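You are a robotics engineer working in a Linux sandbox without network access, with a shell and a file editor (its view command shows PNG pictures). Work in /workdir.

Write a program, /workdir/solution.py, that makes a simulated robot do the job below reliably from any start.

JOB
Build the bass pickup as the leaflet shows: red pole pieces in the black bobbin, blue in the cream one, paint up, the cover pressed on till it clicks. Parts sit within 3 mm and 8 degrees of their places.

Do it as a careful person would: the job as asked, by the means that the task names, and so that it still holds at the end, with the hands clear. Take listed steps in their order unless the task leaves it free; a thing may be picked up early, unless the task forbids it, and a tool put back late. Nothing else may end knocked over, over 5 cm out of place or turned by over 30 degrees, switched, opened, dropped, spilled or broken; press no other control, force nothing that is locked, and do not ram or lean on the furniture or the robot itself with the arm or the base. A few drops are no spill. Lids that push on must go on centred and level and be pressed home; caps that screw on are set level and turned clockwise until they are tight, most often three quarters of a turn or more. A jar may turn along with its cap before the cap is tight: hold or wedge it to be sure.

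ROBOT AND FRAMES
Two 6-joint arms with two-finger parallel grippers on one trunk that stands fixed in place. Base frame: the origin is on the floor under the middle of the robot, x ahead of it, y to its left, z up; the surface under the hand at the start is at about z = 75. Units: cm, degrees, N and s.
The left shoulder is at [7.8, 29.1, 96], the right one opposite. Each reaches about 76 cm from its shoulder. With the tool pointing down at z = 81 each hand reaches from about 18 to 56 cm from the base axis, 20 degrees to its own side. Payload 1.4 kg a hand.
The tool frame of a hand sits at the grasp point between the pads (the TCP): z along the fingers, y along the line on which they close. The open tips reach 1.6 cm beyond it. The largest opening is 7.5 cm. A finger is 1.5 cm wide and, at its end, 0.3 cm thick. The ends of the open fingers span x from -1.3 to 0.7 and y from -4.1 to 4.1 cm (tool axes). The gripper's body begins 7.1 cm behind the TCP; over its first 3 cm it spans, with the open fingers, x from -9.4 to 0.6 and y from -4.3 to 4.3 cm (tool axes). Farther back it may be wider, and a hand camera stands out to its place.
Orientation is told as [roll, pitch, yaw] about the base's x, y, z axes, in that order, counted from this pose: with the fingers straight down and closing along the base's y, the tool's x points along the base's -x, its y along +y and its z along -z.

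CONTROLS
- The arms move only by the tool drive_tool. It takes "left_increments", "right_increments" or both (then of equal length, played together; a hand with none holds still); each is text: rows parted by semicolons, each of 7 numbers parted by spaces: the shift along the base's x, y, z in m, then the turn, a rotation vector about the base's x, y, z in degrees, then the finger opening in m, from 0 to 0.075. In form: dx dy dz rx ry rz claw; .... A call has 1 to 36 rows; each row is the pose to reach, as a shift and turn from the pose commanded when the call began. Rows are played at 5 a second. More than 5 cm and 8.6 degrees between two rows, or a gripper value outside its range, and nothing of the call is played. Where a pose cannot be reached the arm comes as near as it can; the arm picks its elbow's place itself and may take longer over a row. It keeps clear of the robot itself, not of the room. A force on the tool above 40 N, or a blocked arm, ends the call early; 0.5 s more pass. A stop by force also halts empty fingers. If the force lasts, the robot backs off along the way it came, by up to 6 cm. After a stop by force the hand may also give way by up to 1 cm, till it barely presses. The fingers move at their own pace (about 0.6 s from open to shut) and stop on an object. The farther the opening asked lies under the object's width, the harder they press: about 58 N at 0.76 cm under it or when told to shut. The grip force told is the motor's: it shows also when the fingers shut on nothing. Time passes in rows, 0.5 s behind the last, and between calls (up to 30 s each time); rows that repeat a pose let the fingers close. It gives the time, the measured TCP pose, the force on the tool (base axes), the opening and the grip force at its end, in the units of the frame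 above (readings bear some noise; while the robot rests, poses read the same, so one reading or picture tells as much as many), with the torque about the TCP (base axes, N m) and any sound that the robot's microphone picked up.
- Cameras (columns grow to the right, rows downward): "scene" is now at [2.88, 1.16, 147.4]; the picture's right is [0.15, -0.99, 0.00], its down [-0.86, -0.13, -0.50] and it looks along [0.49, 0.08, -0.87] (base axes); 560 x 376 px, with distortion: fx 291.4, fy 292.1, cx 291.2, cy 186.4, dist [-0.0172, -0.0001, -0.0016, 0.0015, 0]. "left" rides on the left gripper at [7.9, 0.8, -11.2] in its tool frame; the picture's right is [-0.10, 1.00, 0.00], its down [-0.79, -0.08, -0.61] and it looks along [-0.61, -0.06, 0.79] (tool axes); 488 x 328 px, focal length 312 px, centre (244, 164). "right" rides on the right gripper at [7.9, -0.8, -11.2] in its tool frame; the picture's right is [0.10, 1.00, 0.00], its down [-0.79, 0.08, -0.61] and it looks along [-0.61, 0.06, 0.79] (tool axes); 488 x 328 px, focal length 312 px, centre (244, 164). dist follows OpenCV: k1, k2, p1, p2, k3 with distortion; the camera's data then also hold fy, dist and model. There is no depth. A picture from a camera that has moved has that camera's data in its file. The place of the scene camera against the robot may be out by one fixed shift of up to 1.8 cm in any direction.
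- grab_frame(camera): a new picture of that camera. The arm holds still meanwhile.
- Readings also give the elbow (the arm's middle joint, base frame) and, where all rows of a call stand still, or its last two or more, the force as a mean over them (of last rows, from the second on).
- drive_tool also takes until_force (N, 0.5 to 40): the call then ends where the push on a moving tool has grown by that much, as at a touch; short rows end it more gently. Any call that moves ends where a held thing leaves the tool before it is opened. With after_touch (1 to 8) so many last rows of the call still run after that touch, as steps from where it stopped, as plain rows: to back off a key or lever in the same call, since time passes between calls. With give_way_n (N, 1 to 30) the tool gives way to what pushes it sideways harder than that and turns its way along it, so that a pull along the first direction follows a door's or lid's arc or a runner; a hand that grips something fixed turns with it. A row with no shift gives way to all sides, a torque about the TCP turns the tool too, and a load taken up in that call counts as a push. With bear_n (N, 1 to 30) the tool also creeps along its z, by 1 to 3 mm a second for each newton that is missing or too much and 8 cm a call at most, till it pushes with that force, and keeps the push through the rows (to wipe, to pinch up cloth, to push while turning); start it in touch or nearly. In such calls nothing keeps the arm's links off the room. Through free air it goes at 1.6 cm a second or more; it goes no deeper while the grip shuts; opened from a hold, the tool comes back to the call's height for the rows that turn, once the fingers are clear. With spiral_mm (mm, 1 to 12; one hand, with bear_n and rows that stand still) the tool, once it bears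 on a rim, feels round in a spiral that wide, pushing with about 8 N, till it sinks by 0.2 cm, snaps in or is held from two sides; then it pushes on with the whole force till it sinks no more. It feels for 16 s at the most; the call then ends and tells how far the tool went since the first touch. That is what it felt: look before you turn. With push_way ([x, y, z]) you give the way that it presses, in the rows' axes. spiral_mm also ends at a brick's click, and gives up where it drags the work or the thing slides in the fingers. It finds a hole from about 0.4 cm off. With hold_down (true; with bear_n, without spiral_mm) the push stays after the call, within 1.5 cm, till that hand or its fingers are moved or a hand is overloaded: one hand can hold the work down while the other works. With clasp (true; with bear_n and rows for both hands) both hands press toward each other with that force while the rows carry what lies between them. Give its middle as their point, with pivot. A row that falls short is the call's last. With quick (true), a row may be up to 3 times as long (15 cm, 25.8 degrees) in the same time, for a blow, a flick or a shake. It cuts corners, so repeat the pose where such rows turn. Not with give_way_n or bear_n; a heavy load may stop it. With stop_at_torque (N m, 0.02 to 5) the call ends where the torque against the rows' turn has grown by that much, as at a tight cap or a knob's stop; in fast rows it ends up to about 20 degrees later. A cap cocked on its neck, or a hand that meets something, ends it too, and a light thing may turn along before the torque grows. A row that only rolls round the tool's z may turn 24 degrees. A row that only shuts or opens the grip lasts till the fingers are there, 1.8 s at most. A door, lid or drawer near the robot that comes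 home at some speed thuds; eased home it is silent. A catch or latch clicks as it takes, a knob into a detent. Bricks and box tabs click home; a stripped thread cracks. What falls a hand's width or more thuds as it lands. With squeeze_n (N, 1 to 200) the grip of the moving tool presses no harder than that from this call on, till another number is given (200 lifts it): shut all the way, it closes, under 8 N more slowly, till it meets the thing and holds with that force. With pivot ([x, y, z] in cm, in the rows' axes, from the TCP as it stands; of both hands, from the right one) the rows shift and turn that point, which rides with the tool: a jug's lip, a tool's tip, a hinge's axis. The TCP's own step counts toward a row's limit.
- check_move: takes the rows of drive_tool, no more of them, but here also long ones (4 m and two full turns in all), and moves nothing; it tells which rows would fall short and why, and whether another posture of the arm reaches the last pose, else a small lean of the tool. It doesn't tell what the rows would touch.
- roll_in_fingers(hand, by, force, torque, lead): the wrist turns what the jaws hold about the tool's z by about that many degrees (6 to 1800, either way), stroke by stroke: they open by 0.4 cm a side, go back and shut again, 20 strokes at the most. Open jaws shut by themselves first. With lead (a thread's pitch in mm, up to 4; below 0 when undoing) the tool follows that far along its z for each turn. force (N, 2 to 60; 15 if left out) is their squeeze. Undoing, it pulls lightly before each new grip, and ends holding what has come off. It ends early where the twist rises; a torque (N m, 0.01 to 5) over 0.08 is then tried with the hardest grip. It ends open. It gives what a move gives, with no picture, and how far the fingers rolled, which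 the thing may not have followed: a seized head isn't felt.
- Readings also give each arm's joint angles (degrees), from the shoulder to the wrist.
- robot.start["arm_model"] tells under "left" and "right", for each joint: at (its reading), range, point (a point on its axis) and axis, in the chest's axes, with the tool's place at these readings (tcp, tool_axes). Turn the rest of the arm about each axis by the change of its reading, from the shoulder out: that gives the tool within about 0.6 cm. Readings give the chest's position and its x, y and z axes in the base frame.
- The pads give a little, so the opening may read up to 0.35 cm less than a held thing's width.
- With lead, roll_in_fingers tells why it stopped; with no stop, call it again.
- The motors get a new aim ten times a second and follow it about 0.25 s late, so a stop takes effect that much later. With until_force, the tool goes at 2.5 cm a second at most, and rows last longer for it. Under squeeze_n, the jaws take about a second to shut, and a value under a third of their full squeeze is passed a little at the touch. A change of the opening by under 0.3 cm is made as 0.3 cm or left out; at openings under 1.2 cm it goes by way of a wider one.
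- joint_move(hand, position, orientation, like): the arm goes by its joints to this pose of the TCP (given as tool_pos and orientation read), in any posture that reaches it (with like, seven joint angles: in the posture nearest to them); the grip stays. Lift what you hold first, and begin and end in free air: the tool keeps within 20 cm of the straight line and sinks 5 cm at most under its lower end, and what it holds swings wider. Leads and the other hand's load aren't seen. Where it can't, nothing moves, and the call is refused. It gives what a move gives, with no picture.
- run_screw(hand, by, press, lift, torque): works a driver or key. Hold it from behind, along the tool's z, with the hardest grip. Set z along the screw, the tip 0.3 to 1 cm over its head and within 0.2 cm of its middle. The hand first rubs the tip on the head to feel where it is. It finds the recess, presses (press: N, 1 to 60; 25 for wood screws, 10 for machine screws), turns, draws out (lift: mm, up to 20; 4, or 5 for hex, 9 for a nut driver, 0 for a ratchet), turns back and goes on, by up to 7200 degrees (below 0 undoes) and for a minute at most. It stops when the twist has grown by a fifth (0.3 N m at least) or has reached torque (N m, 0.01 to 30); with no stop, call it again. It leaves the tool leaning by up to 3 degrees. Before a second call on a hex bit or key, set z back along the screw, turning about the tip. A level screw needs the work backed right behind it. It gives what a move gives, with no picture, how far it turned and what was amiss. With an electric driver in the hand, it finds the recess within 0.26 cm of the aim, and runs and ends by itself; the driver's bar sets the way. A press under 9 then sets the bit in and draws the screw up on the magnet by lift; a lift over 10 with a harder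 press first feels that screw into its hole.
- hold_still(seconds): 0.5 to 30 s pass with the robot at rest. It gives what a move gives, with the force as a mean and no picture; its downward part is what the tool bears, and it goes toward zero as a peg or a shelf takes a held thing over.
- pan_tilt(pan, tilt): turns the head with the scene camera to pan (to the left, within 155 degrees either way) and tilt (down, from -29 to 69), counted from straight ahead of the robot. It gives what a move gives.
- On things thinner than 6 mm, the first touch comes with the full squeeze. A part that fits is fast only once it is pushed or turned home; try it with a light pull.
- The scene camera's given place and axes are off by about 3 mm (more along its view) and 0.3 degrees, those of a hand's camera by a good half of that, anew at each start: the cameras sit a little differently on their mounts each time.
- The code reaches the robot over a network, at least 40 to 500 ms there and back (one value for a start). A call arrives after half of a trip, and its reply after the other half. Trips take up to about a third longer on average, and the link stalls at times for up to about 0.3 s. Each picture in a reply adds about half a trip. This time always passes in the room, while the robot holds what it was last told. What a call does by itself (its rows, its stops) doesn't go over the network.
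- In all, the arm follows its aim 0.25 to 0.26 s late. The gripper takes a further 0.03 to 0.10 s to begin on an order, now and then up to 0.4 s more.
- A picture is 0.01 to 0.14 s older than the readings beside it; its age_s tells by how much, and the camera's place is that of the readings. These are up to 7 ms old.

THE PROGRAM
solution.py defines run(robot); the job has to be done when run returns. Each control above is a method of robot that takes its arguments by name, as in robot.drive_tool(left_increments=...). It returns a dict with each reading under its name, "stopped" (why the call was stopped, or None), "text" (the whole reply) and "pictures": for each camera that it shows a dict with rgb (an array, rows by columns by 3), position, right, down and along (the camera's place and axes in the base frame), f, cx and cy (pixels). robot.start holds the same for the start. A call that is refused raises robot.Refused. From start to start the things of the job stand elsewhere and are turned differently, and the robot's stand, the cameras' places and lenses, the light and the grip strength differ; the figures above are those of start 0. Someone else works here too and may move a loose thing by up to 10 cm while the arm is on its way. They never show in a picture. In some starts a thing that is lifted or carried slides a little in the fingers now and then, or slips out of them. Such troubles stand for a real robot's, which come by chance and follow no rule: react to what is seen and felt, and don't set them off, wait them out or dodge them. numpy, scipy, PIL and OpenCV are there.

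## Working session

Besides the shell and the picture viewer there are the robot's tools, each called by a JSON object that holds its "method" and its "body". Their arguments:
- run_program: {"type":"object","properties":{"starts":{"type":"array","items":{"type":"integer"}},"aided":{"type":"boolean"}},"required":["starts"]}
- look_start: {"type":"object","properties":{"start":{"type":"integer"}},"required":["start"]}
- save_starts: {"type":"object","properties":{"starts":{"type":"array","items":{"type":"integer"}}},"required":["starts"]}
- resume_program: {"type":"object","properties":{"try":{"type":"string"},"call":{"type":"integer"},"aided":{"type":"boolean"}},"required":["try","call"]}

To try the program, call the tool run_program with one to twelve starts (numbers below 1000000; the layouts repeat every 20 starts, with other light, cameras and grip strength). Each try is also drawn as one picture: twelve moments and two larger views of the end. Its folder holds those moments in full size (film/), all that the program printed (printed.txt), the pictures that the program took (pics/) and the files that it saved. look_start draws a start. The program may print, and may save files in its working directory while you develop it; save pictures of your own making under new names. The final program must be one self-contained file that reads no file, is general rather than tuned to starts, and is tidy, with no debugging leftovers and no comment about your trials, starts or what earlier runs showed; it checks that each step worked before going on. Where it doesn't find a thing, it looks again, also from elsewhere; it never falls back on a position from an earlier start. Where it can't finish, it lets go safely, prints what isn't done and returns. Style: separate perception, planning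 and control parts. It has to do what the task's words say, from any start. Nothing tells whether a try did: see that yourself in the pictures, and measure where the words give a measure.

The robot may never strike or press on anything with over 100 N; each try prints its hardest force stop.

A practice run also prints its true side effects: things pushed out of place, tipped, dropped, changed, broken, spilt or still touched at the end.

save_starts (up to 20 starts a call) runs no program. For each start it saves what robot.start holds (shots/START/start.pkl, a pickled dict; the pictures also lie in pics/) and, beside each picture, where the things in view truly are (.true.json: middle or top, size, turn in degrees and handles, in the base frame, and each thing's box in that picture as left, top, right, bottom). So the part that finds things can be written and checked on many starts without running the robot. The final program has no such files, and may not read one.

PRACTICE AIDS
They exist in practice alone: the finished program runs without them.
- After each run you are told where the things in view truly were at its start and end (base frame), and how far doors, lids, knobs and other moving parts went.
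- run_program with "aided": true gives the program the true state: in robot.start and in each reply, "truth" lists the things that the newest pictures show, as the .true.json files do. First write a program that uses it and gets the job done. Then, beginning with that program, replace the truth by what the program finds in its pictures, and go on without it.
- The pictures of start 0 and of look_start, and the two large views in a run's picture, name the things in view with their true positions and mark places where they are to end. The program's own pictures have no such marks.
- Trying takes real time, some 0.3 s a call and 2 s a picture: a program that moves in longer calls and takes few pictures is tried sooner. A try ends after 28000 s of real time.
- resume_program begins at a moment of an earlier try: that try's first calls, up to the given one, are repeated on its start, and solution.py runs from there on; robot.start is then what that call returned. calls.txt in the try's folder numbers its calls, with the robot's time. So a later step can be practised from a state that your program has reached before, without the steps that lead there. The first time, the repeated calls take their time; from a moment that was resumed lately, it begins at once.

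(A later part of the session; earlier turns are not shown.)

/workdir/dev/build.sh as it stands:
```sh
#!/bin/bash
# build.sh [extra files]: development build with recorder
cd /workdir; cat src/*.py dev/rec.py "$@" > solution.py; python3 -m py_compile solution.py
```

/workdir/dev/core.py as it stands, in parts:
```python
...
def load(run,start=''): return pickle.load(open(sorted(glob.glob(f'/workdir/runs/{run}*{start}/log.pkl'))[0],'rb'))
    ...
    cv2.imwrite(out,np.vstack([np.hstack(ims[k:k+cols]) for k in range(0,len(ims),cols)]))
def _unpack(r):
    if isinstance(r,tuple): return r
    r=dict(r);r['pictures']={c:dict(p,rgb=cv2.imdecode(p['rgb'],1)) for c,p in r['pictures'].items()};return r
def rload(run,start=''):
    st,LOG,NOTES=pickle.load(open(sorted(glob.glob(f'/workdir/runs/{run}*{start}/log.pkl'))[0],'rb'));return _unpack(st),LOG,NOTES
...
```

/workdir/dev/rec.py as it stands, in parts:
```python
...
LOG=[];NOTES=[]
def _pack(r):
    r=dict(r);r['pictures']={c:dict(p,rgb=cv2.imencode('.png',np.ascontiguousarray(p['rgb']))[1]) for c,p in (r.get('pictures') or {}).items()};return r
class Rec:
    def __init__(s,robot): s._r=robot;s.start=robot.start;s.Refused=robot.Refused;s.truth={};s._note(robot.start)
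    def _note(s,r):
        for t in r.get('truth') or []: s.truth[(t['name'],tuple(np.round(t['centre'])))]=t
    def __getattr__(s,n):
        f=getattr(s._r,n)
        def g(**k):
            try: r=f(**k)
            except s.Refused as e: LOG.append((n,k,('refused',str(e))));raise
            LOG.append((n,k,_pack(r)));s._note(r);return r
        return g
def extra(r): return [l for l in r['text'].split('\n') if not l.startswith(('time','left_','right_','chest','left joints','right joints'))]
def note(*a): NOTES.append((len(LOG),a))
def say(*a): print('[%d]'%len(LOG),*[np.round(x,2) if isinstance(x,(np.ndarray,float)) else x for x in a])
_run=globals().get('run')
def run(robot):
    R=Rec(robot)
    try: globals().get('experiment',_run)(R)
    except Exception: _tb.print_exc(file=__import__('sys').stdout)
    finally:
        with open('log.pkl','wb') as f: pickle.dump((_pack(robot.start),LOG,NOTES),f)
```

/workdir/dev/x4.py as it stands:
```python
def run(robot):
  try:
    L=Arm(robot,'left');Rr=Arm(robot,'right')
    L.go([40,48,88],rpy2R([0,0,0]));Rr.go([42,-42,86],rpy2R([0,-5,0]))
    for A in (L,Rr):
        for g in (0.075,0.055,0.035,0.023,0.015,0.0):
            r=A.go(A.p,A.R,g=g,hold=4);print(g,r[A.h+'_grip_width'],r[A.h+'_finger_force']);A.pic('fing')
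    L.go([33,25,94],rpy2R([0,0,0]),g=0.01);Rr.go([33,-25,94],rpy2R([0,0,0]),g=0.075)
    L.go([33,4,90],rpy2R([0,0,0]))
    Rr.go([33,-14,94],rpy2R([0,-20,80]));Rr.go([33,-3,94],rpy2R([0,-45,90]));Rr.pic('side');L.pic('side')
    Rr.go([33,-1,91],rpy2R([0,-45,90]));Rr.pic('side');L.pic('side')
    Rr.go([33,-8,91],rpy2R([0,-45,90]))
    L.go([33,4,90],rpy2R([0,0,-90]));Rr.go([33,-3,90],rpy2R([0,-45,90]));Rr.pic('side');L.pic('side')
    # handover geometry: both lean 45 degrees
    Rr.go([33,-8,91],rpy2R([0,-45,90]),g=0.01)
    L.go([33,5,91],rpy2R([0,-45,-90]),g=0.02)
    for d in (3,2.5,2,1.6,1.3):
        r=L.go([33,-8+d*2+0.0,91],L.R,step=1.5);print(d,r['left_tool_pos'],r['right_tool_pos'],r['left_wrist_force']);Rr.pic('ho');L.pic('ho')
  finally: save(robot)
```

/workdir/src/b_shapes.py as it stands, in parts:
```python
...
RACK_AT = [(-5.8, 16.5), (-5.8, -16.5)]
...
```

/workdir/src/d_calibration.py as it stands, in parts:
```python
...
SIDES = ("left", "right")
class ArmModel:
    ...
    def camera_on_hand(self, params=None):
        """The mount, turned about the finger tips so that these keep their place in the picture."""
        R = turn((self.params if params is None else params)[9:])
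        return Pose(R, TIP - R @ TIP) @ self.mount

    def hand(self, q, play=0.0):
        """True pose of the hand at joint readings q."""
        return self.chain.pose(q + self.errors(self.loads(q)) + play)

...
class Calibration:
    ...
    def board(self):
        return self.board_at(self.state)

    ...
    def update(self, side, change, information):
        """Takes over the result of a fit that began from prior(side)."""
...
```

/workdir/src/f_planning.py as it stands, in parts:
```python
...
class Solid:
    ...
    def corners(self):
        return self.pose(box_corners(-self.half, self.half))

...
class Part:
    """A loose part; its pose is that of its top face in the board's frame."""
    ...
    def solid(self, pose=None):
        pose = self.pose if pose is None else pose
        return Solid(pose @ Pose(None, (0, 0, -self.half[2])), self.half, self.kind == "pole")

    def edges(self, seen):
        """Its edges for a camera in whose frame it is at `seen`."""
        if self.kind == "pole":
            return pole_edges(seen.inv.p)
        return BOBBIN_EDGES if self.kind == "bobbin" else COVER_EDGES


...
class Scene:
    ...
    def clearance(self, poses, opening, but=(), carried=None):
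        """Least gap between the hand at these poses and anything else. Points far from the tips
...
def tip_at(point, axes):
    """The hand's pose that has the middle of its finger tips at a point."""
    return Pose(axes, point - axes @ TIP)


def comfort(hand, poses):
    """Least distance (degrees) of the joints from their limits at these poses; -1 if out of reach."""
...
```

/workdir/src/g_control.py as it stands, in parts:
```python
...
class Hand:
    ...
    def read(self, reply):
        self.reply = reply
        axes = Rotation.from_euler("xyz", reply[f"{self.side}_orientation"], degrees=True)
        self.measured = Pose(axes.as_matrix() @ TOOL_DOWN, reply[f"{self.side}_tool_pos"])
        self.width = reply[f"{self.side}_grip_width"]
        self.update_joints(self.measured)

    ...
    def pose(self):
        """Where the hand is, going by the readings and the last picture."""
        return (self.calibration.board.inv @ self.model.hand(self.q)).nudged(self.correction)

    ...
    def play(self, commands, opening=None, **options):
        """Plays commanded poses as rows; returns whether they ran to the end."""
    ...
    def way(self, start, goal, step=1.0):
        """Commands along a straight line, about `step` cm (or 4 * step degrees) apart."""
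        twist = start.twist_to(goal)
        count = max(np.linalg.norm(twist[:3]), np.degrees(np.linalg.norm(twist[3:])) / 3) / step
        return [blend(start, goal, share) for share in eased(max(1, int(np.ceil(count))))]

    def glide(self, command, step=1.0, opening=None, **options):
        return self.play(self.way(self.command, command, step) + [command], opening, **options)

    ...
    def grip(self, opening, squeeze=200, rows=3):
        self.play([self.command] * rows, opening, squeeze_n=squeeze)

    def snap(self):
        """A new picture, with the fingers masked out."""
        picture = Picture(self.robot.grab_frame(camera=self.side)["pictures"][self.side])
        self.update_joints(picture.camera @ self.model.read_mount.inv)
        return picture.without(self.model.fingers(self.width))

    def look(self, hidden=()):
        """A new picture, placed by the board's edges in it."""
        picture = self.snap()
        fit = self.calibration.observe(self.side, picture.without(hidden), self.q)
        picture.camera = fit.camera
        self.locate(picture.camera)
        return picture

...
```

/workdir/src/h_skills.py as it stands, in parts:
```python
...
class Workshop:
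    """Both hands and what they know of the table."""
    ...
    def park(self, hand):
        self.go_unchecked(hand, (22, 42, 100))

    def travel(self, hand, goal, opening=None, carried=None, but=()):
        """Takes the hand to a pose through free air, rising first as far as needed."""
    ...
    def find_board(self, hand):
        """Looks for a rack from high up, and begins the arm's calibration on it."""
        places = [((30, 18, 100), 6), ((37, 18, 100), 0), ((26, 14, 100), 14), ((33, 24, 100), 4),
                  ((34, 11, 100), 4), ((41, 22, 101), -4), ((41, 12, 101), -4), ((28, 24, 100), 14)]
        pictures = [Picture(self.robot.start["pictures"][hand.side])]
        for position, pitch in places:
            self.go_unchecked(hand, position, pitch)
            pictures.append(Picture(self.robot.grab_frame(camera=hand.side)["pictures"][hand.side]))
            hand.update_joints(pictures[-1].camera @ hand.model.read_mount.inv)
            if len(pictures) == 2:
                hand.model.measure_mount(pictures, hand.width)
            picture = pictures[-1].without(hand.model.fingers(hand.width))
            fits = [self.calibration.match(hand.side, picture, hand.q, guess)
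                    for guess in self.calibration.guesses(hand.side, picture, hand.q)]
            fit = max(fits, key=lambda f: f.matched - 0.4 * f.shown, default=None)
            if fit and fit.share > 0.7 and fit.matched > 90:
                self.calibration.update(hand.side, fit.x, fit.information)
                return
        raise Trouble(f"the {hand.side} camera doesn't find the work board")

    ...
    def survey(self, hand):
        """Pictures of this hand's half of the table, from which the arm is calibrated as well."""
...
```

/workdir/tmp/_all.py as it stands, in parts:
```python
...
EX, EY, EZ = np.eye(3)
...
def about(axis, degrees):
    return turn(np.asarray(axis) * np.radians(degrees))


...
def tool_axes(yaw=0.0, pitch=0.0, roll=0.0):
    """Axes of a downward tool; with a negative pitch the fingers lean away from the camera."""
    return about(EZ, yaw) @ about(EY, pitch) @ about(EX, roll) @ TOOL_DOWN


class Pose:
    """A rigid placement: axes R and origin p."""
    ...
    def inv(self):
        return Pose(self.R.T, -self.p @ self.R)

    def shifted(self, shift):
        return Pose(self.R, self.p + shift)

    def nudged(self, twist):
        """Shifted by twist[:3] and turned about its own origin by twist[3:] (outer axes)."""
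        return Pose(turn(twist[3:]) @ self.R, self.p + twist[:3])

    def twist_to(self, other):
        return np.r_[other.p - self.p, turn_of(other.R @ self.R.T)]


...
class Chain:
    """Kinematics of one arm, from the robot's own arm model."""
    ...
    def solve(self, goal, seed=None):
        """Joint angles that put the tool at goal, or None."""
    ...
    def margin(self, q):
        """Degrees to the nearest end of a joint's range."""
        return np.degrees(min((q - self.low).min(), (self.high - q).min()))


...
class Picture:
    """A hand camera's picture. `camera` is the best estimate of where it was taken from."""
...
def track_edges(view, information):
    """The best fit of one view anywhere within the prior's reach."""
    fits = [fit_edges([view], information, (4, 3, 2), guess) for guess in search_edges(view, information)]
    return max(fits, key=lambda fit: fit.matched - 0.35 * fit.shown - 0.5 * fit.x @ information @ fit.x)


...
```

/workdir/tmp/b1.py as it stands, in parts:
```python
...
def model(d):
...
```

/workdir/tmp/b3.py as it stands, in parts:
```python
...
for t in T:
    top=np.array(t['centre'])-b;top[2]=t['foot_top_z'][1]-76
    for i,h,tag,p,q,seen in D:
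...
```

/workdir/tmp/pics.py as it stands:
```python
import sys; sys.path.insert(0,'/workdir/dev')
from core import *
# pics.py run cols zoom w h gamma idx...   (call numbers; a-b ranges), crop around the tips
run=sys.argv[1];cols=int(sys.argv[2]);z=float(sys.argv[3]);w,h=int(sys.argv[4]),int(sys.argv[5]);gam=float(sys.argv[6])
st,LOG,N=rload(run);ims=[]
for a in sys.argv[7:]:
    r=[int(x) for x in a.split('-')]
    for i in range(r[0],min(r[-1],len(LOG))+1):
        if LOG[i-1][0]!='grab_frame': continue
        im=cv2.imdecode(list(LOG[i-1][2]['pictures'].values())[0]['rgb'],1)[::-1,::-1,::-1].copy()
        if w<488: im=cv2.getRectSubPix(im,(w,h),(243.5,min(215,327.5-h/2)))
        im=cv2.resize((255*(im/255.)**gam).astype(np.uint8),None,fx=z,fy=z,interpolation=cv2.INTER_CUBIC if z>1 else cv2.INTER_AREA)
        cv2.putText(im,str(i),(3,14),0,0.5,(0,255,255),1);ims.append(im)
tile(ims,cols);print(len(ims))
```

{"method": "run_program", "body": {"starts": [0,15], "aided": true}}

```text
start 0: the program ran to its end; ended at 19 s after 14 calls; force stops 0; side effects: none; picture: runs/009_start0/film.png
truly, at the start (base frame, cm): wound bobbin middle [29.4, 22.7, 76.6], turned -90.0 degrees; pole piece middle [26.9, 30.5, 77.0], turned 100.0 degrees; pole piece middle [41.4, 26.6, 76.1], turned -142.0 degrees; pole piece middle [24.2, 14.9, 77.0], turned -175.0 degrees; wound bobbin middle [23.1, 37.5, 76.2], turned 108.0 degrees; pole piece middle [31.6, -19.3, 76.1], turned -46.0 degrees; pole piece middle [23.4, 9.0, 77.0], turned 75.0 degrees; pole piece middle [20.9, -20.0, 76.1], turned 56.0 degrees; pole piece middle [24.7, -16.9, 77.0], turned -112.0 degrees; pickup cover middle [33.2, -8.5, 77.0], turned -90.0 degrees; pickup baseplate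 middle [29.2, 8.0, 76.9], turned -90.0 degrees; pickup work board middle [29.2, 8.0, 75.9], turned -90.0 degrees; pickup leaflet middle [49.6, -0.4, 88.1], turned -92.0 degrees; paper roll middle [47.5, 25.5, 77.8], turned 180.0 degrees; staple strip middle [48.0, 34.0, 75.5], turned -90.0 degrees; pencil middle [54.0, 42.5, 75.3], turned -90.0 degrees
truly, at the end (base frame, cm): wound bobbin middle [29.4, 22.7, 76.6], turned -90.0 degrees; pole piece middle [26.9, 30.5, 77.0], turned 100.0 degrees; pole piece middle [24.2, 14.9, 77.0], turned -175.0 degrees; wound bobbin middle [23.1, 37.5, 76.2], turned 108.0 degrees; pole piece middle [31.6, -19.3, 76.1], turned -46.0 degrees; pole piece middle [20.9, -20.0, 76.1], turned 56.0 degrees; pole piece middle [24.7, -16.9, 77.0], turned -112.0 degrees; pickup cover middle [33.2, -8.5, 77.0], turned -90.0 degrees; paper roll middle [47.5, 25.5, 77.8], turned 180.0 degrees; staple strip middle [48.0, 34.0, 75.5], turned -90.0 degrees; pickup leaflet middle [49.6, -0.4, 88.1], turned -92.0 degrees; pickup baseplate middle [29.2, 8.0, 76.9], turned -90.0 degrees; pickup work board middle [29.2, 8.0, 75.9], turned -90.0 degrees; heavy stapler lever middle [73.7, 28.5, 95.4], turned to -0.0 degrees (shut 0.0, open 32.0); pencil middle [54.0, 42.5, 75.3], turned -90.0 degrees; pencil middle [54.0, 44.9, 75.3], turned -90.0 degrees
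truly, parts that move: heavy stapler lever turns from 0 (shut) to 32 (open) degrees: -0 at the start, -0 to -0 on the way, -0 at the end
Traceback (most recent call last):
  File "solution.py", line 1030, in run
    try: globals().get('experiment',_run)(R)
         ~~~~~~~~~~~~~~~~~~~~~~~~~~~~~~~~^^^
  File "solution.py", line 1043, in experiment
    W.find_board(h);say('found',C.board.p,h.model.mount.p-CAMERA_AT[h.side])
    ~~~~~~~~~~~~^^^
  File "solution.py", line 984, in find_board
    raise Trouble(f"the {hand.side} camera doesn't find the work board")
<run_path>.Trouble: the left camera doesn't find the work board

start 15: the program ran to its end; ended at 62 s after 44 calls; force stops 0; side effects: none; picture: runs/009_start15/film.png
truly, at the start (base frame, cm): wound bobbin middle [61.5, 22.0, 76.7], turned -160.0 degrees; pole piece middle [54.8, 20.3, 77.0], turned -27.0 degrees; pole piece middle [48.1, 27.1, 76.1], turned 110.0 degrees; pole piece middle [56.9, 13.6, 77.0], turned -124.0 degrees; pole piece middle [56.1, 9.7, 77.0], turned 117.0 degrees; wound bobbin middle [47.5, 21.9, 76.6], turned 155.0 degrees; pole piece middle [60.8, -4.2, 75.5], turned -90.0 degrees; pole piece middle [42.6, -29.2, 75.5], turned 179.0 degrees; pole piece middle [37.4, -13.7, 76.1], turned 132.0 degrees; pole piece middle [37.5, -19.9, 75.5], turned 90.0 degrees; pickup cover middle [51.1, -29.9, 76.8], turned 34.0 degrees; pickup baseplate middle [49.2, -2.0, 76.9], turned -90.0 degrees; pickup work board middle [49.2, -2.0, 75.9], turned -90.0 degrees; pickup leaflet middle [70.0, -11.0, 88.1], turned -90.0 degrees
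truly, at the end (base frame, cm): wound bobbin middle [61.5, 22.0, 76.7], turned -160.0 degrees; pole piece middle [54.8, 20.3, 77.0], turned -27.0 degrees; pole piece middle [48.1, 27.1, 76.1], turned 110.0 degrees; pole piece middle [56.9, 13.6, 77.0], turned -124.0 degrees; pole piece middle [56.1, 9.7, 77.0], turned 117.0 degrees; wound bobbin middle [47.5, 21.9, 76.6], turned 155.0 degrees; pole piece middle [42.6, -29.2, 75.5], turned 179.0 degrees; pole piece middle [37.4, -13.7, 76.1], turned 132.0 degrees; pole piece middle [37.5, -19.9, 75.5], turned 90.0 degrees; pickup cover middle [51.1, -29.9, 76.8], turned 34.0 degrees
truly, parts that move: adding machine total key slides from 0 (shut) to 3 (open) mm: -0 at the start, -0 to -0 on the way, -0 at the end; adding machine zero key slides from 0 (shut) to 3 (open) mm: -0 at the start, -0 to -0 on the way, -0 at the end
[4] found [49.92 -3.31 76.22] [ 0.18  0.09 -0.08]
6:181/209 8:131/152 10:124/140 12:37/42 14:124/139 16:159/174 18:245/262 20:237/258 22:72/100 [23] [49.37 -1.87 76.34 -0.  ]
[25] found [49.53 -1.69 76.31] [ 0.02 -0.16 -0.1 ]
27:187/200 29:125/144 31:114/136 33:34/42 35:115/131 37:150/172 39:193/215 41:230/257 43:94/102 [44] [49.4  -1.88 76.28 -0.  ]
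```

```bash
cd /workdir; python3 tmp/pics.py 009_start0 3 1 488 328 1 1-14; cp tmp/a.png tmp/b.png;  python3 tmp/pics.py 009_start15 5 .75 488 328 1 1-44
```

```text
8
20
```

View /workdir/tmp/b.png

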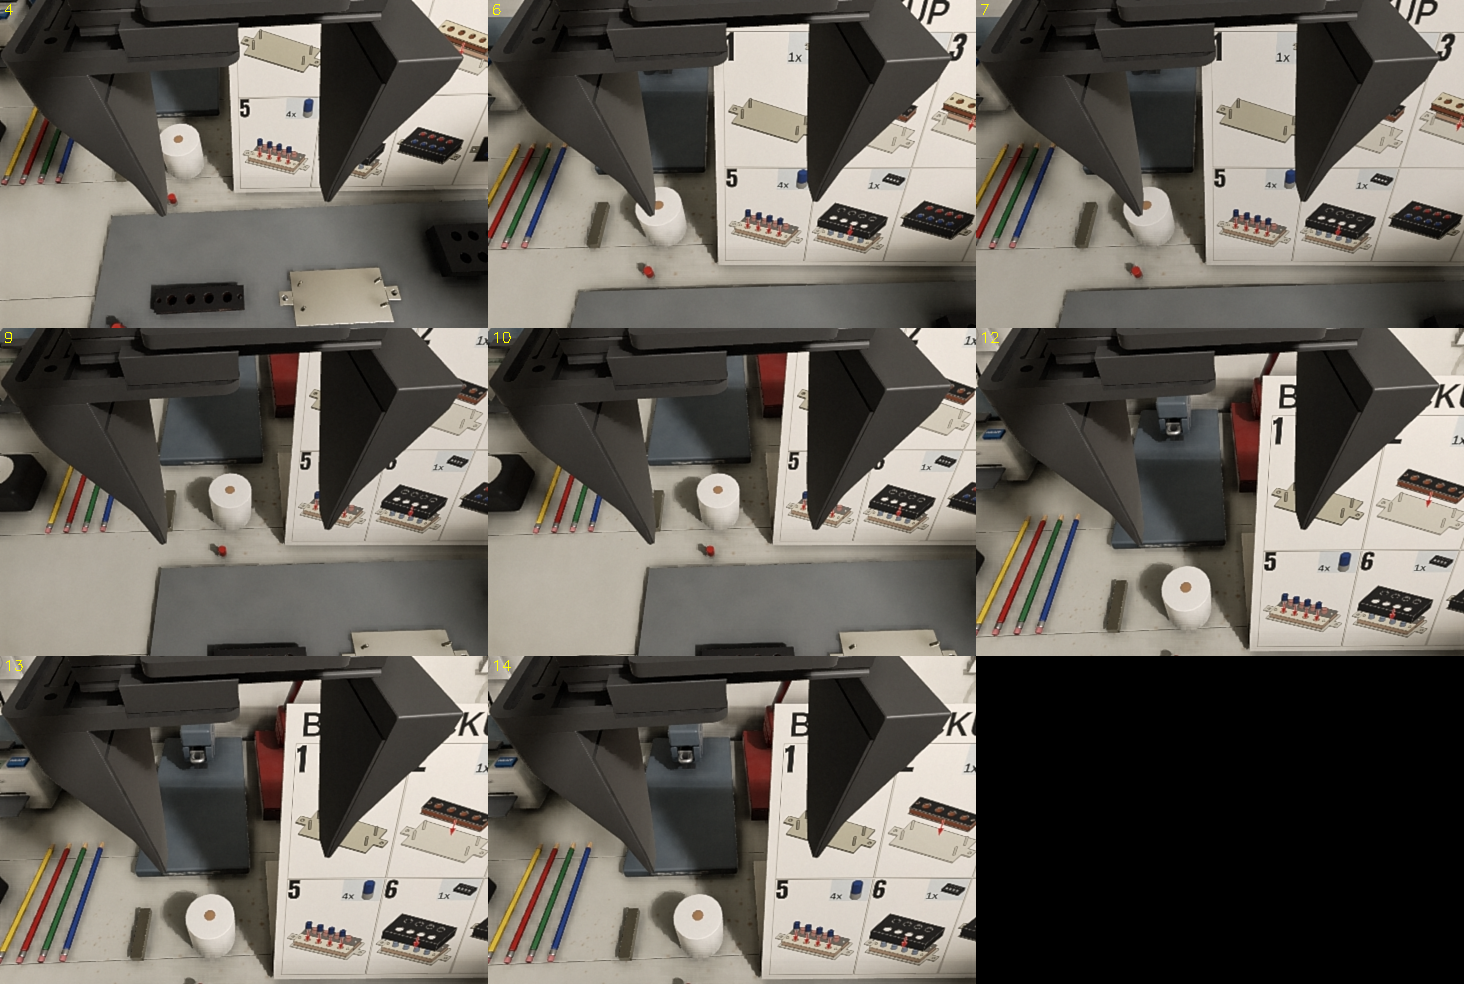

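View /workdir/tmp/a.png

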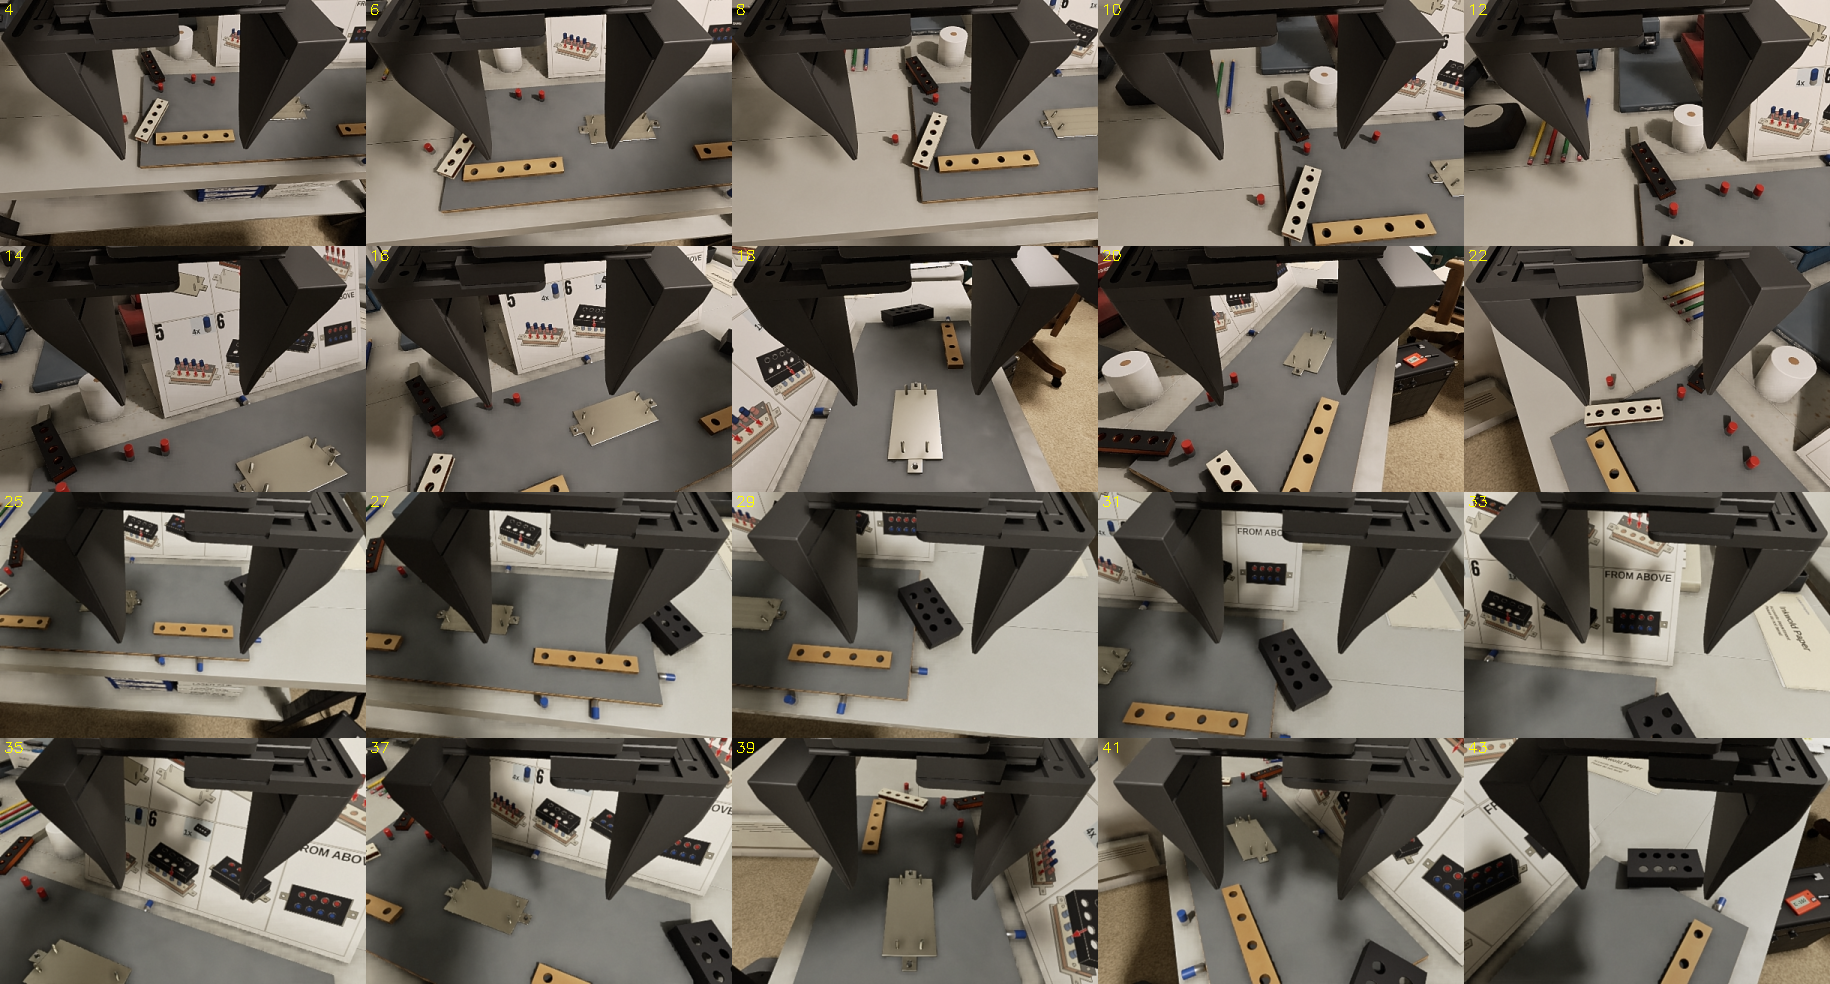

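```bash
cd /workdir; python3 - <<'E'
import sys; sys.path.insert(0,'dev')
from core import *
st,_,_=rload('009_start0');c=Chain(st,'left')
for z in (95,98,101):
  for y in (10,18,24):
    row=[]
    for x in (18,22,26,30,34,38):
        best=None
        for p in range(24,-16,-2):
            q=c.solve(Pose(tool_axes(0,p),(x,y,z)))
            if q is not None and c.margin(q)>2: best=p;break
        row.append(best)
    print(z,y,row)
E
```

```text
95 10 [24, 24, 20, 16, 10, 6]
95 18 [24, 24, 22, 18, 14, 8]
95 24 [24, 24, 22, 18, 14, 10]
98 10 [20, 16, 12, 8, 4, 0]
98 18 [18, 16, 14, 10, 8, 4]
98 24 [14, 14, 14, 12, 8, 4]
101 10 [8, 6, 2, 0, -2, -6]
101 18 [4, 4, 4, 2, 0, -2]
101 24 [-2, 2, 4, 4, 2, -2]
```

```bash
cd /workdir; python3 - <<'E'
s=open('src/h_skills.py').read()
a=s.index('        places = [');b=s.index('        pictures = [Picture(self.robot.start')
s=s[:a]+'''        places = [((x, y, 98), pitch) for y in (18, 11, 24) for x, pitch in ((28, 4), (21, 8), (35, 0))]
        if self.board_found:
            x, y, _ = self.calibration.board(RACK_AT[SIDES.index(hand.side)] + (0,))
            places.insert(0, ((x - 2, abs(y), 98), 0))
'''+s[b:]
s=s.replace('''                self.calibration.update(hand.side, fit.x, fit.information)
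''','''                self.calibration.update(hand.side, fit.x, fit.information)
                self.board_found = True
''')
open('src/h_skills.py','w').write(s)
E
cat > dev/e2lib.py <<'E'
def truth_parts(W,robot):
    T=list(robot.truth.values());b=np.array([t['centre'] for t in T if t['name']=='pickup baseplate'][0]);b[2]=76
    for t in T:
        kind={'pole piece':'pole','wound bobbin':'bobbin','pickup cover':'cover'}.get(t['name'])
        if not kind: continue
        top=np.array(t['centre'])-b;top[2]=t['foot_top_z'][1]-76
        W.scene.parts.append(Part(kind,'?',Pose(about(EZ,t['yaw']+90 if kind!='pole' else 0),top)))
def refit(part,picture,sig):
    base=part.pose;inv=picture.camera.inv
    f=track_edges((picture,part.edges(inv@base),lambda x:inv@base.nudged(x)),np.diag(np.array(sig,float)**-2))
    part.pose=base.nudged(f.x);return f
WIG=np.radians([1.2,0,0,0,1.5,1.5])
def approach(h,cmd,lift=2.0,step=.5,wig=1.,hold=1,**kw):
    up=cmd.shifted(EZ*lift);q=h.chain.solve(up,h.q)
    rows=h.way(h.command,h.command.shifted(EZ*max(0,up.p[2]-h.command.p[2])),1.)
    rows+=[h.chain.pose(q+WIG*wig)]*2+[up]*2+h.way(up,cmd,step)+[cmd]*hold
    return h.play(rows,**kw)
def corr(h,cmd,actual,goal):
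    t=actual.twist_to(goal);B=h.calibration.board.R
    return cmd.nudged(np.r_[B@t[:3],B@t[3:]]),t
def tw(t): return np.r_[t[:3]*10,np.degrees(t[3:])]
def choose(W,part,grips,targets,opening):
    best=None
    for h in W.hands:
        for g,cost in grips:
            pk=part.pose@g;c=comfort(h,[pk,pk.shifted(EZ*3.5)])
            if c<5 or W.scene.clearance([pk,pk.shifted(EZ)],opening,[part])<.12: continue
            for t in targets:
                pl=t@g;c2=comfort(h,[pl,pl.shifted(EZ*3.5)])
                if c2<5: continue
                s=cost+max(0,25-c)+max(0,25-c2)*2
                if (best is None or s<best[0]) and W.scene.clearance([pl.shifted(EZ*1.3)],opening,[part])>.12: best=(s,h,g,t)
    return best
def pick(W,h,part,g,opening,squeeze):
    W.travel(h,(part.pose@g).shifted(EZ*3.5),opening)
    S=[.3,.3,.01,1e-3,1e-3,.04 if part.kind!='pole' else 1e-3]
    p=h.look();f=refit(part,p,S);say('hover',f.matched,f.shown,f.x)
    cmd,t=corr(h,h.command,h.pose,part.pose@g);cmd=cmd.shifted(-.15*EZ)
    for it in range(4):
        approach(h,cmd);p=h.look();f=refit(part,p,S)
        cmd,t=corr(h,cmd,h.pose,part.pose@g);say(' pick err',tw(t),f.matched,f.shown)
        if np.abs(t[:3]).max()<.1: break
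    h.grip(0,squeeze,rows=6);say('width',h.width,h.reply[h.side+'_finger_force'],extra(h.reply))
    p=h.look();f=refit(part,p,[.2,.2,.01,.04,.04,S[5]]);seen=p.camera.inv@part.pose;say('held',f.matched,f.shown,tw(g.inv.twist_to(h.pose.inv@part.pose)))
    h.glide(h.command.shifted(EZ*3),.7)
    return seen
def inhand(h,part,seen,p,sig=(.1,.1,.05,.04,.04,.04)):
    f=track_edges((p,part.edges(seen),lambda x:seen.nudged(x)),np.diag(np.array(sig)**-2.));return seen.nudged(f.x),f
E
cat > dev/e2.py <<'E'
def experiment(robot):
    W=Workshop(robot);C=W.calibration
    for h in W.hands: W.park(h)
    for h in W.hands: W.find_board(h);W.survey(h);W.park(h)
    truth_parts(W,robot)
    note('state',C,W.scene)
    for k,part in enumerate([p for p in W.scene.parts if p.kind=='bobbin']):
        grips=[(tip_at(np.array([0,0,-.8+.55*abs(np.sin(np.radians(pi)))]),tool_axes(yaw,pi)),abs(pi)*.3) for yaw in (90,-90) for pi in (0,-10,-20,10)]
        T=[Pose(about(EZ,a),(1.2-2.4*k,0,1.5)) for a in (0,180)]
        s,h,g,t=choose(W,part,grips,T,3.6);say(h.side,s,part.pose.p)
        seen=pick(W,h,part,g,3.6,20)
        p=h.snap();seen,f=inhand(h,part,seen,p);say('inhand',f.matched,f.shown,tw(f.x))
        H=lambda:(h.model.camera_on_hand()@seen)
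        W.travel(h,t.shifted(EZ*3.5)@H().inv,but=[part])
        sol=lambda:[part.solid(seen).corners()]
        p=h.look(sol());goal=t.shifted(EZ*1.9)
        cmd,e=corr(h,h.command,h.pose,goal@H().inv)
        for it in range(6):
            approach(h,cmd,lift=1.5);p=h.look(sol());seen,f=inhand(h,part,seen,p,(.03,.03,.03,.01,.01,.01))
            cmd2,e=corr(h,cmd,h.pose,goal@H().inv);say(' place err',tw((p.camera@seen).twist_to(goal)),f.matched,f.shown,tw(cmd.twist_to(h.measured)))
            if it<5: cmd=cmd2
        approach(h,cmd.shifted(-EZ*1.2),lift=2.7);p=h.look(sol());seen,f=inhand(h,part,seen,p)
        say(' down',tw((p.camera@seen).twist_to(t)),f.matched,f.shown,h.reply[h.side+'_wrist_force'])
        h.grip(3.0);p=h.look();h.glide(h.command.shifted(EZ*4));p=h.look();part.pose=t;f=refit(part,p,[.2,.2,.3,.05,.05,.05]);say('final',tw(f.x),f.matched,f.shown)
        h.glide(h.command.shifted(EZ*4))
        if k==0: W.park(h)
    note('state',C,W.scene)
E
sed -i 's/def note(\*a): NOTES.append((len(LOG),a))/def _plain(o):\n    if isinstance(o,Calibration): return dict(state=o.state.copy(),cov=o.covariance.copy(),mounts={k:a.mount.p.copy() for k,a in o.arms.items()})\n    if isinstance(o,Scene): return [(p.kind,p.colour,p.pose.R.copy(),p.pose.p.copy(),p.fitted) for p in o.parts]\n    if isinstance(o,Pose): return (o.R.copy(),o.p.copy())\n    return o\ndef note(*a): NOTES.append((len(LOG),[_plain(o) for o in a]))/' dev/rec.py
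dev/build.sh dev/e2lib.py dev/e2.py
```

```text
(no output)
```

{"method": "run_program", "body": {"starts": [10], "aided": true}}

```text
start 10: the program ran to its end; ended at 192 s after 107 calls; force stops 0; side effects: none; picture: runs/010_start10/film.png
truly, at the start (base frame, cm): wound bobbin middle [50.4, 19.5, 76.6], turned -90.0 degrees; pole piece middle [36.3, 17.5, 77.0], turned 175.0 degrees; pole piece middle [49.3, 28.8, 77.0], turned -75.0 degrees; pole piece middle [47.4, 18.2, 77.0], turned -148.0 degrees; pole piece middle [51.5, 6.5, 77.0], turned 56.0 degrees; wound bobbin middle [43.5, 26.9, 76.6], turned -115.0 degrees; pole piece middle [32.5, -20.6, 76.1], turned 45.0 degrees; pole piece middle [50.6, 2.9, 77.0], turned 107.0 degrees; pole piece middle [39.5, -28.4, 76.1], turned -104.0 degrees; pole piece middle [48.2, -22.9, 77.0], turned 30.0 degrees; pickup cover middle [48.2, -13.5, 77.0], turned -90.0 degrees; pickup baseplate middle [44.2, 3.0, 76.9], turned -90.0 degrees; pickup work board middle [44.2, 3.0, 75.9], turned -90.0 degrees; paper roll middle [62.5, 20.5, 77.8], turned 180.0 degrees; pickup leaflet middle [65.0, -14.5, 88.1], turned -89.0 degrees; staple strip middle [63.0, 29.0, 75.5], turned -90.0 degrees
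truly, at the end (base frame, cm): wound bobbin middle [46.7, 4.5, 77.4], turned -47.0 degrees; pole piece middle [36.3, 17.5, 77.0], turned 175.0 degrees; pole piece middle [49.3, 28.8, 77.0], turned -75.0 degrees; pole piece middle [47.4, 18.2, 77.0], turned -148.0 degrees; pole piece middle [51.5, 6.5, 77.0], turned 56.0 degrees; wound bobbin middle [40.1, 3.2, 76.6], turned 90.0 degrees; pole piece middle [32.5, -20.6, 76.1], turned 45.0 degrees; pole piece middle [50.6, 2.9, 77.0], turned 107.0 degrees; pole piece middle [39.5, -28.4, 76.1], turned -104.0 degrees; pole piece middle [48.2, -22.9, 77.0], turned 30.0 degrees; pickup cover middle [48.2, -13.5, 77.0], turned -90.0 degrees; pickup baseplate middle [44.2, 3.0, 76.9], turned -90.0 degrees; pickup work board middle [44.2, 3.0, 75.9], turned -90.0 degrees; pickup leaflet middle [65.0, -14.5, 88.1], turned -89.0 degrees
truly, parts that move: adding machine three key slides from 0 (shut) to 3 (open) mm: -0 at the start, -0 to -0 on the way, -0 at the end; adding machine plus key slides from 0 (shut) to 3 (open) mm: -0 at the start, -0 to -0 on the way, -0 at the end
[44] left 1.32 [ 6.2 16.5  1.2]
[46] hover 182 213 [ 0.04 -0.03 -0.    0.    0.   -0.  ]
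[48]  pick err [ 0.01 -2.59 -1.12 -0.84 -0.02  0.5 ] 154 203
[50]  pick err [-0.77 -0.18  0.55 -0.14  0.15 -0.3 ] 160 203
[51] width 2.28 17.3 []
[52] held 119 158 [ 0.21 -0.1  -1.09 -0.07 -0.01  0.09]
[54] inhand 131 159 [ 0.11 -0.14  0.24 -0.33 -0.29 -0.13]
[58]  place err [ 0.74 -3.67 -2.27 -1.13  0.25 -0.7 ] 132 159 [ 0.05  1.34  2.91  0.29 -0.08  0.28]
[60]  place err [ 0.35  0.39  0.98 -0.2   0.04 -0.23] 126 158 [-0.66  1.36  1.95  0.51 -0.03  0.47]
[62]  place err [-0.26  0.06  0.26  0.2   0.25 -0.04] 127 160 [ 0.09  1.14  2.37  0.41 -0.27  0.51]
[64]  place err [-0.36  0.36 -1.08 -0.01 -0.04 -0.15] 128 159 [ 0.32  1.01  2.71  0.41 -0.12  0.63]
[66]  place err [ 0.32  0.46 -0.34  0.04  0.17  0.15] 128 159 [ 0.1   0.55  3.18  0.42 -0.29  0.49]
[68]  place err [ 0.46 -0.49  0.52  0.13  0.04  0.08] 128 159 [-0.54  0.89  2.82  0.28 -0.35  0.44]
[70]  down [  1.83  -1.17 -14.91   1.14  -0.22  -0.07] 122 160 [4.8, -4.8, 12.7]
[74] final [3.18 2.48 1.15 1.89 1.1  0.18] 77 203
[76] left 0.0 [-0.7 23.9  1.2]
[78] hover 208 214 [-0.01  0.02  0.    0.   -0.    0.01]
[80]  pick err [-2.71  0.8   1.12 -0.06  0.2  -0.77] 182 203
[82]  pick err [ 0.16  0.02  0.84  0.23 -0.07 -0.13] 184 203
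[83] width 2.28 17.4 []
[84] held 142 158 [-0.97  0.04 -0.73  0.27 -1.4   0.25]
[86] inhand 140 158 [ 0.03  0.09 -0.52  0.4   0.11  0.02]
[90]  place err [ 1.39 -2.57 -2.52 -0.9  -0.15  0.41] 137 158 [-0.4   1.63  2.65  0.05 -0.15  0.54]
[92]  place err [ 1.39 -1.3  -0.53 -0.6  -0.48  0.11] 139 158 [-1.62  1.87  3.26  0.36  0.11  0.43]
[94]  place err [ 1.36  0.48  0.11 -0.2  -0.37 -0.11] 138 158 [-2.47  1.89  3.49  0.54  0.3   0.53]
[96]  place err [ 1.2  -1.82 -0.19 -0.34 -0.31  0.12] 135 158 [-3.88  3.37  3.08  0.74  0.47  0.45]
[98]  place err [-0.3   0.57 -1.99 -0.44 -0.1  -0.11] 139 157 [-3.48  2.74  4.97  0.77  0.59  0.54]
[100]  place err [ 1.75 -0.66  0.32 -0.39 -0.23 -0.02] 142 157 [-4.96  3.52  4.56  1.01  0.8   0.54]
[102]  down [  3.45  -1.48 -16.4    0.06  -0.67  -0.15] 136 157 [-1.4, -2.2, 18.0]
[106] final [-2.63  2.17 -5.44 -2.08 -1.42  0.42] 62 203
```

```bash
cd /workdir; python3 tmp/pics.py 010 4 1.5 300 240 .7 52 68 70 72 74 84 90 92 100 102 104 106
```

```text
12
```

View /workdir/tmp/a.png

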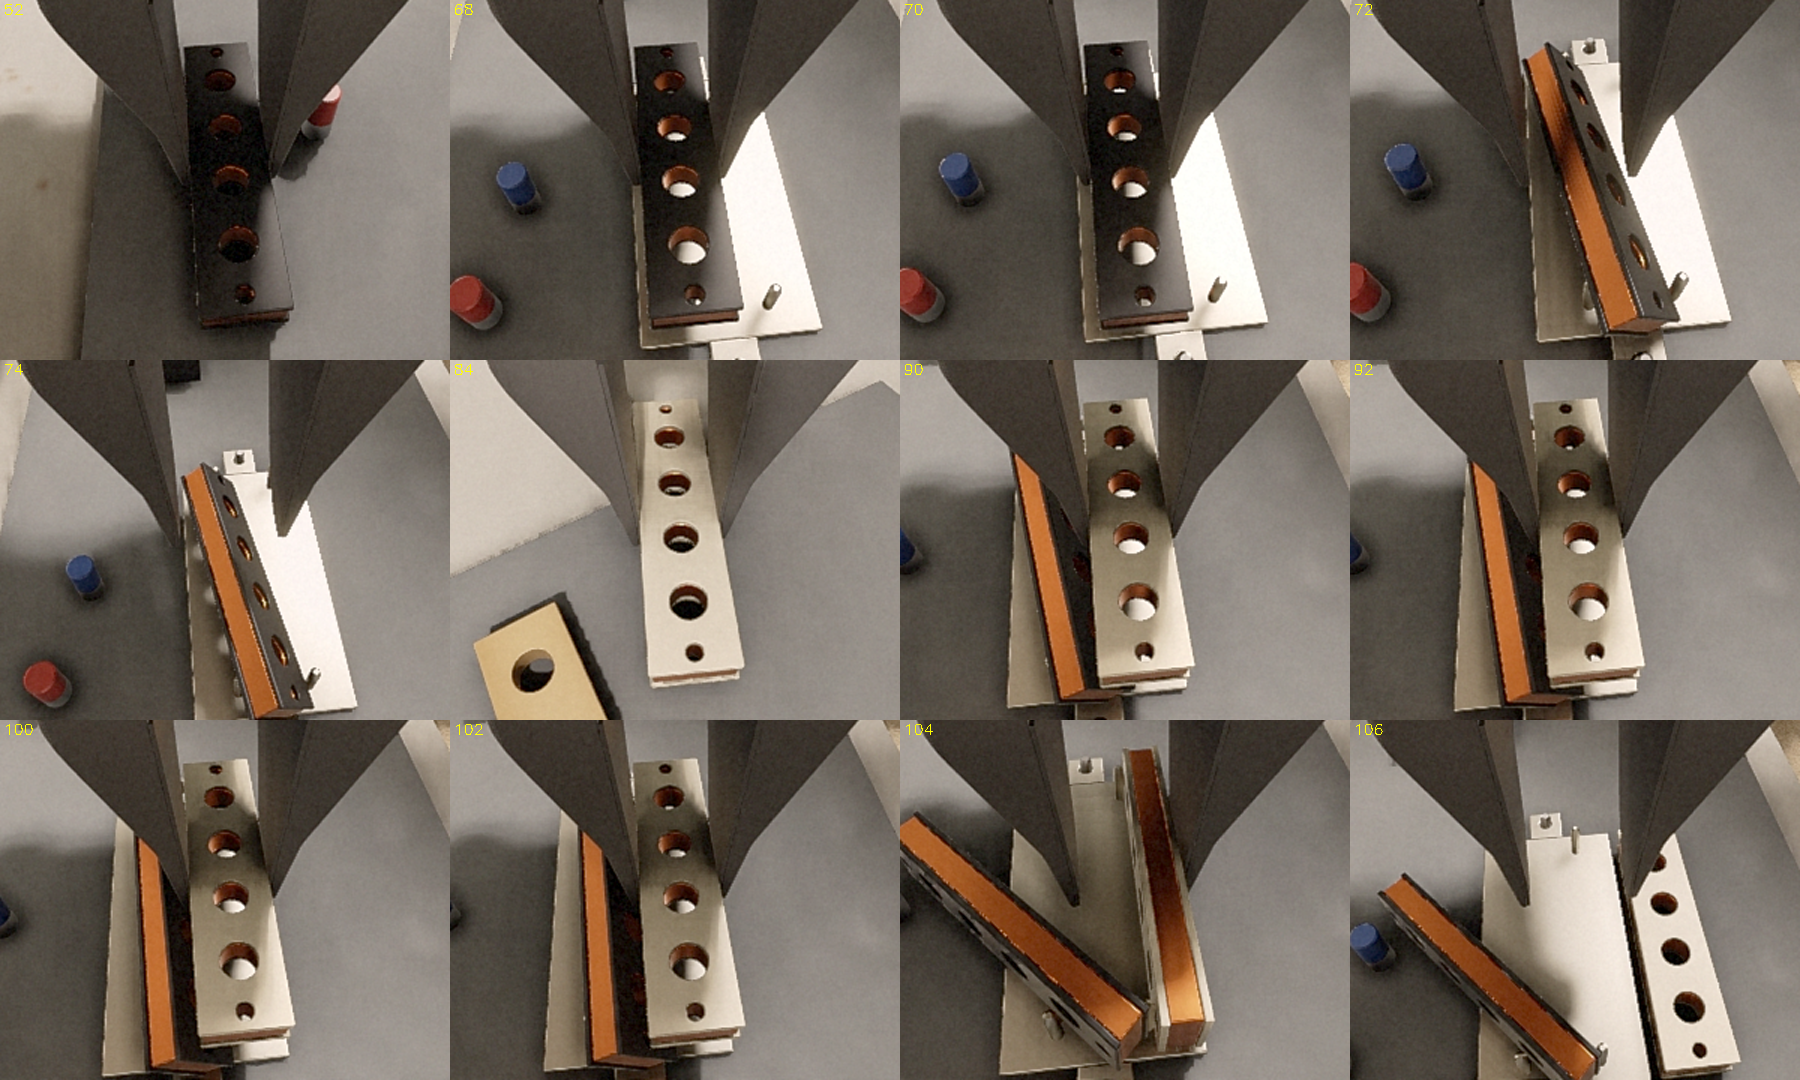

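```bash
cd /workdir; python3 - <<'E'
s=open('dev/rec.py').read()
s=s.replace('''    def __init__(s,robot): s._r=robot;s.start=robot.start;s.Refused=robot.Refused;s.truth={};s._note(robot.start)
''','''    def __init__(s,robot):
        s._r=robot;s.start=robot.start;s.Refused=robot.Refused;s.truth={};s.old=[]
        if globals().get('RESUME'):
            st,old,_=pickle.load(open(f'/workdir/runs/{RESUME[0]}/log.pkl','rb'));s.start=_unpack(st);s.old=old[:RESUME[1]]
        s._note(s.start);QUIET[0]=len(s.old)
''').replace('''            try: r=f(**k)
''','''            if len(LOG)<len(s.old):
                m,kk,r=s.old[len(LOG)];LOG.append((m,kk,r))
                assert m==n,('diverged',len(LOG),m,n)
                for key in k:
                    if key.endswith('increments'):
                        a,b=[np.array(t.split(';')[-1].split(),float) for t in (k[key],kk[key])]
                        if np.abs(a-b)[:3].max()>2e-4: print('replay differs at',len(LOG),a-b)
                r=_unpack(r);s._note(r);return r
            try: r=f(**k)
''').replace("def say(*a): print(","def say(*a):\n    if len(LOG)>=QUIET[0]: print(").replace("LOG=[];","LOG=[];QUIET=[0];").replace("_pack(robot.start),LOG","_pack(R.start),LOG")
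s=s.replace('class Rec:','''def _unpack(r):
    r=dict(r);r['pictures']={c:dict(p,rgb=cv2.imdecode(p['rgb'],1)) for c,p in r['pictures'].items()};return r
class Rec:''')
open('dev/rec.py','w').write(s)
s=open('dev/e2.py').read()
a=s.index("        approach(h,cmd.shifted(-EZ*1.2)")
s=s[:a]+'''        def st(tag):
            nonlocal seen
            r=h.reply;p=h.look(sol());seen,f=inhand(h,part,seen,p,(.03,.03,.03,.02,.02,.02));e=tw(t.twist_to(p.camera@seen))
            say(tag,e,'lag',tw(h.command.twist_to(h.measured))[:3],r[h.side+'_wrist_force'],r['time']);return e
        for off in [(0,0),(.15,0),(0,.15),(-.2,-.15),(.1,-.25)]:
            c=cmd.shifted([*off,-.3]);approach(h,c,lift=1.8);st('touch')
            h.play([h.command]*10,bear_n=8,spiral_mm=4);say(extra(h.reply),h.reply['stopped']);st('spiral')
            h.glide(h.command.shifted(EZ*2.2));st('up')
        return
RESUME=('010_start10',68)
'''
open('dev/e3.py','w').write(s)
E
dev/build.sh dev/e2lib.py dev/e3.py
```

```text
(no output)
```

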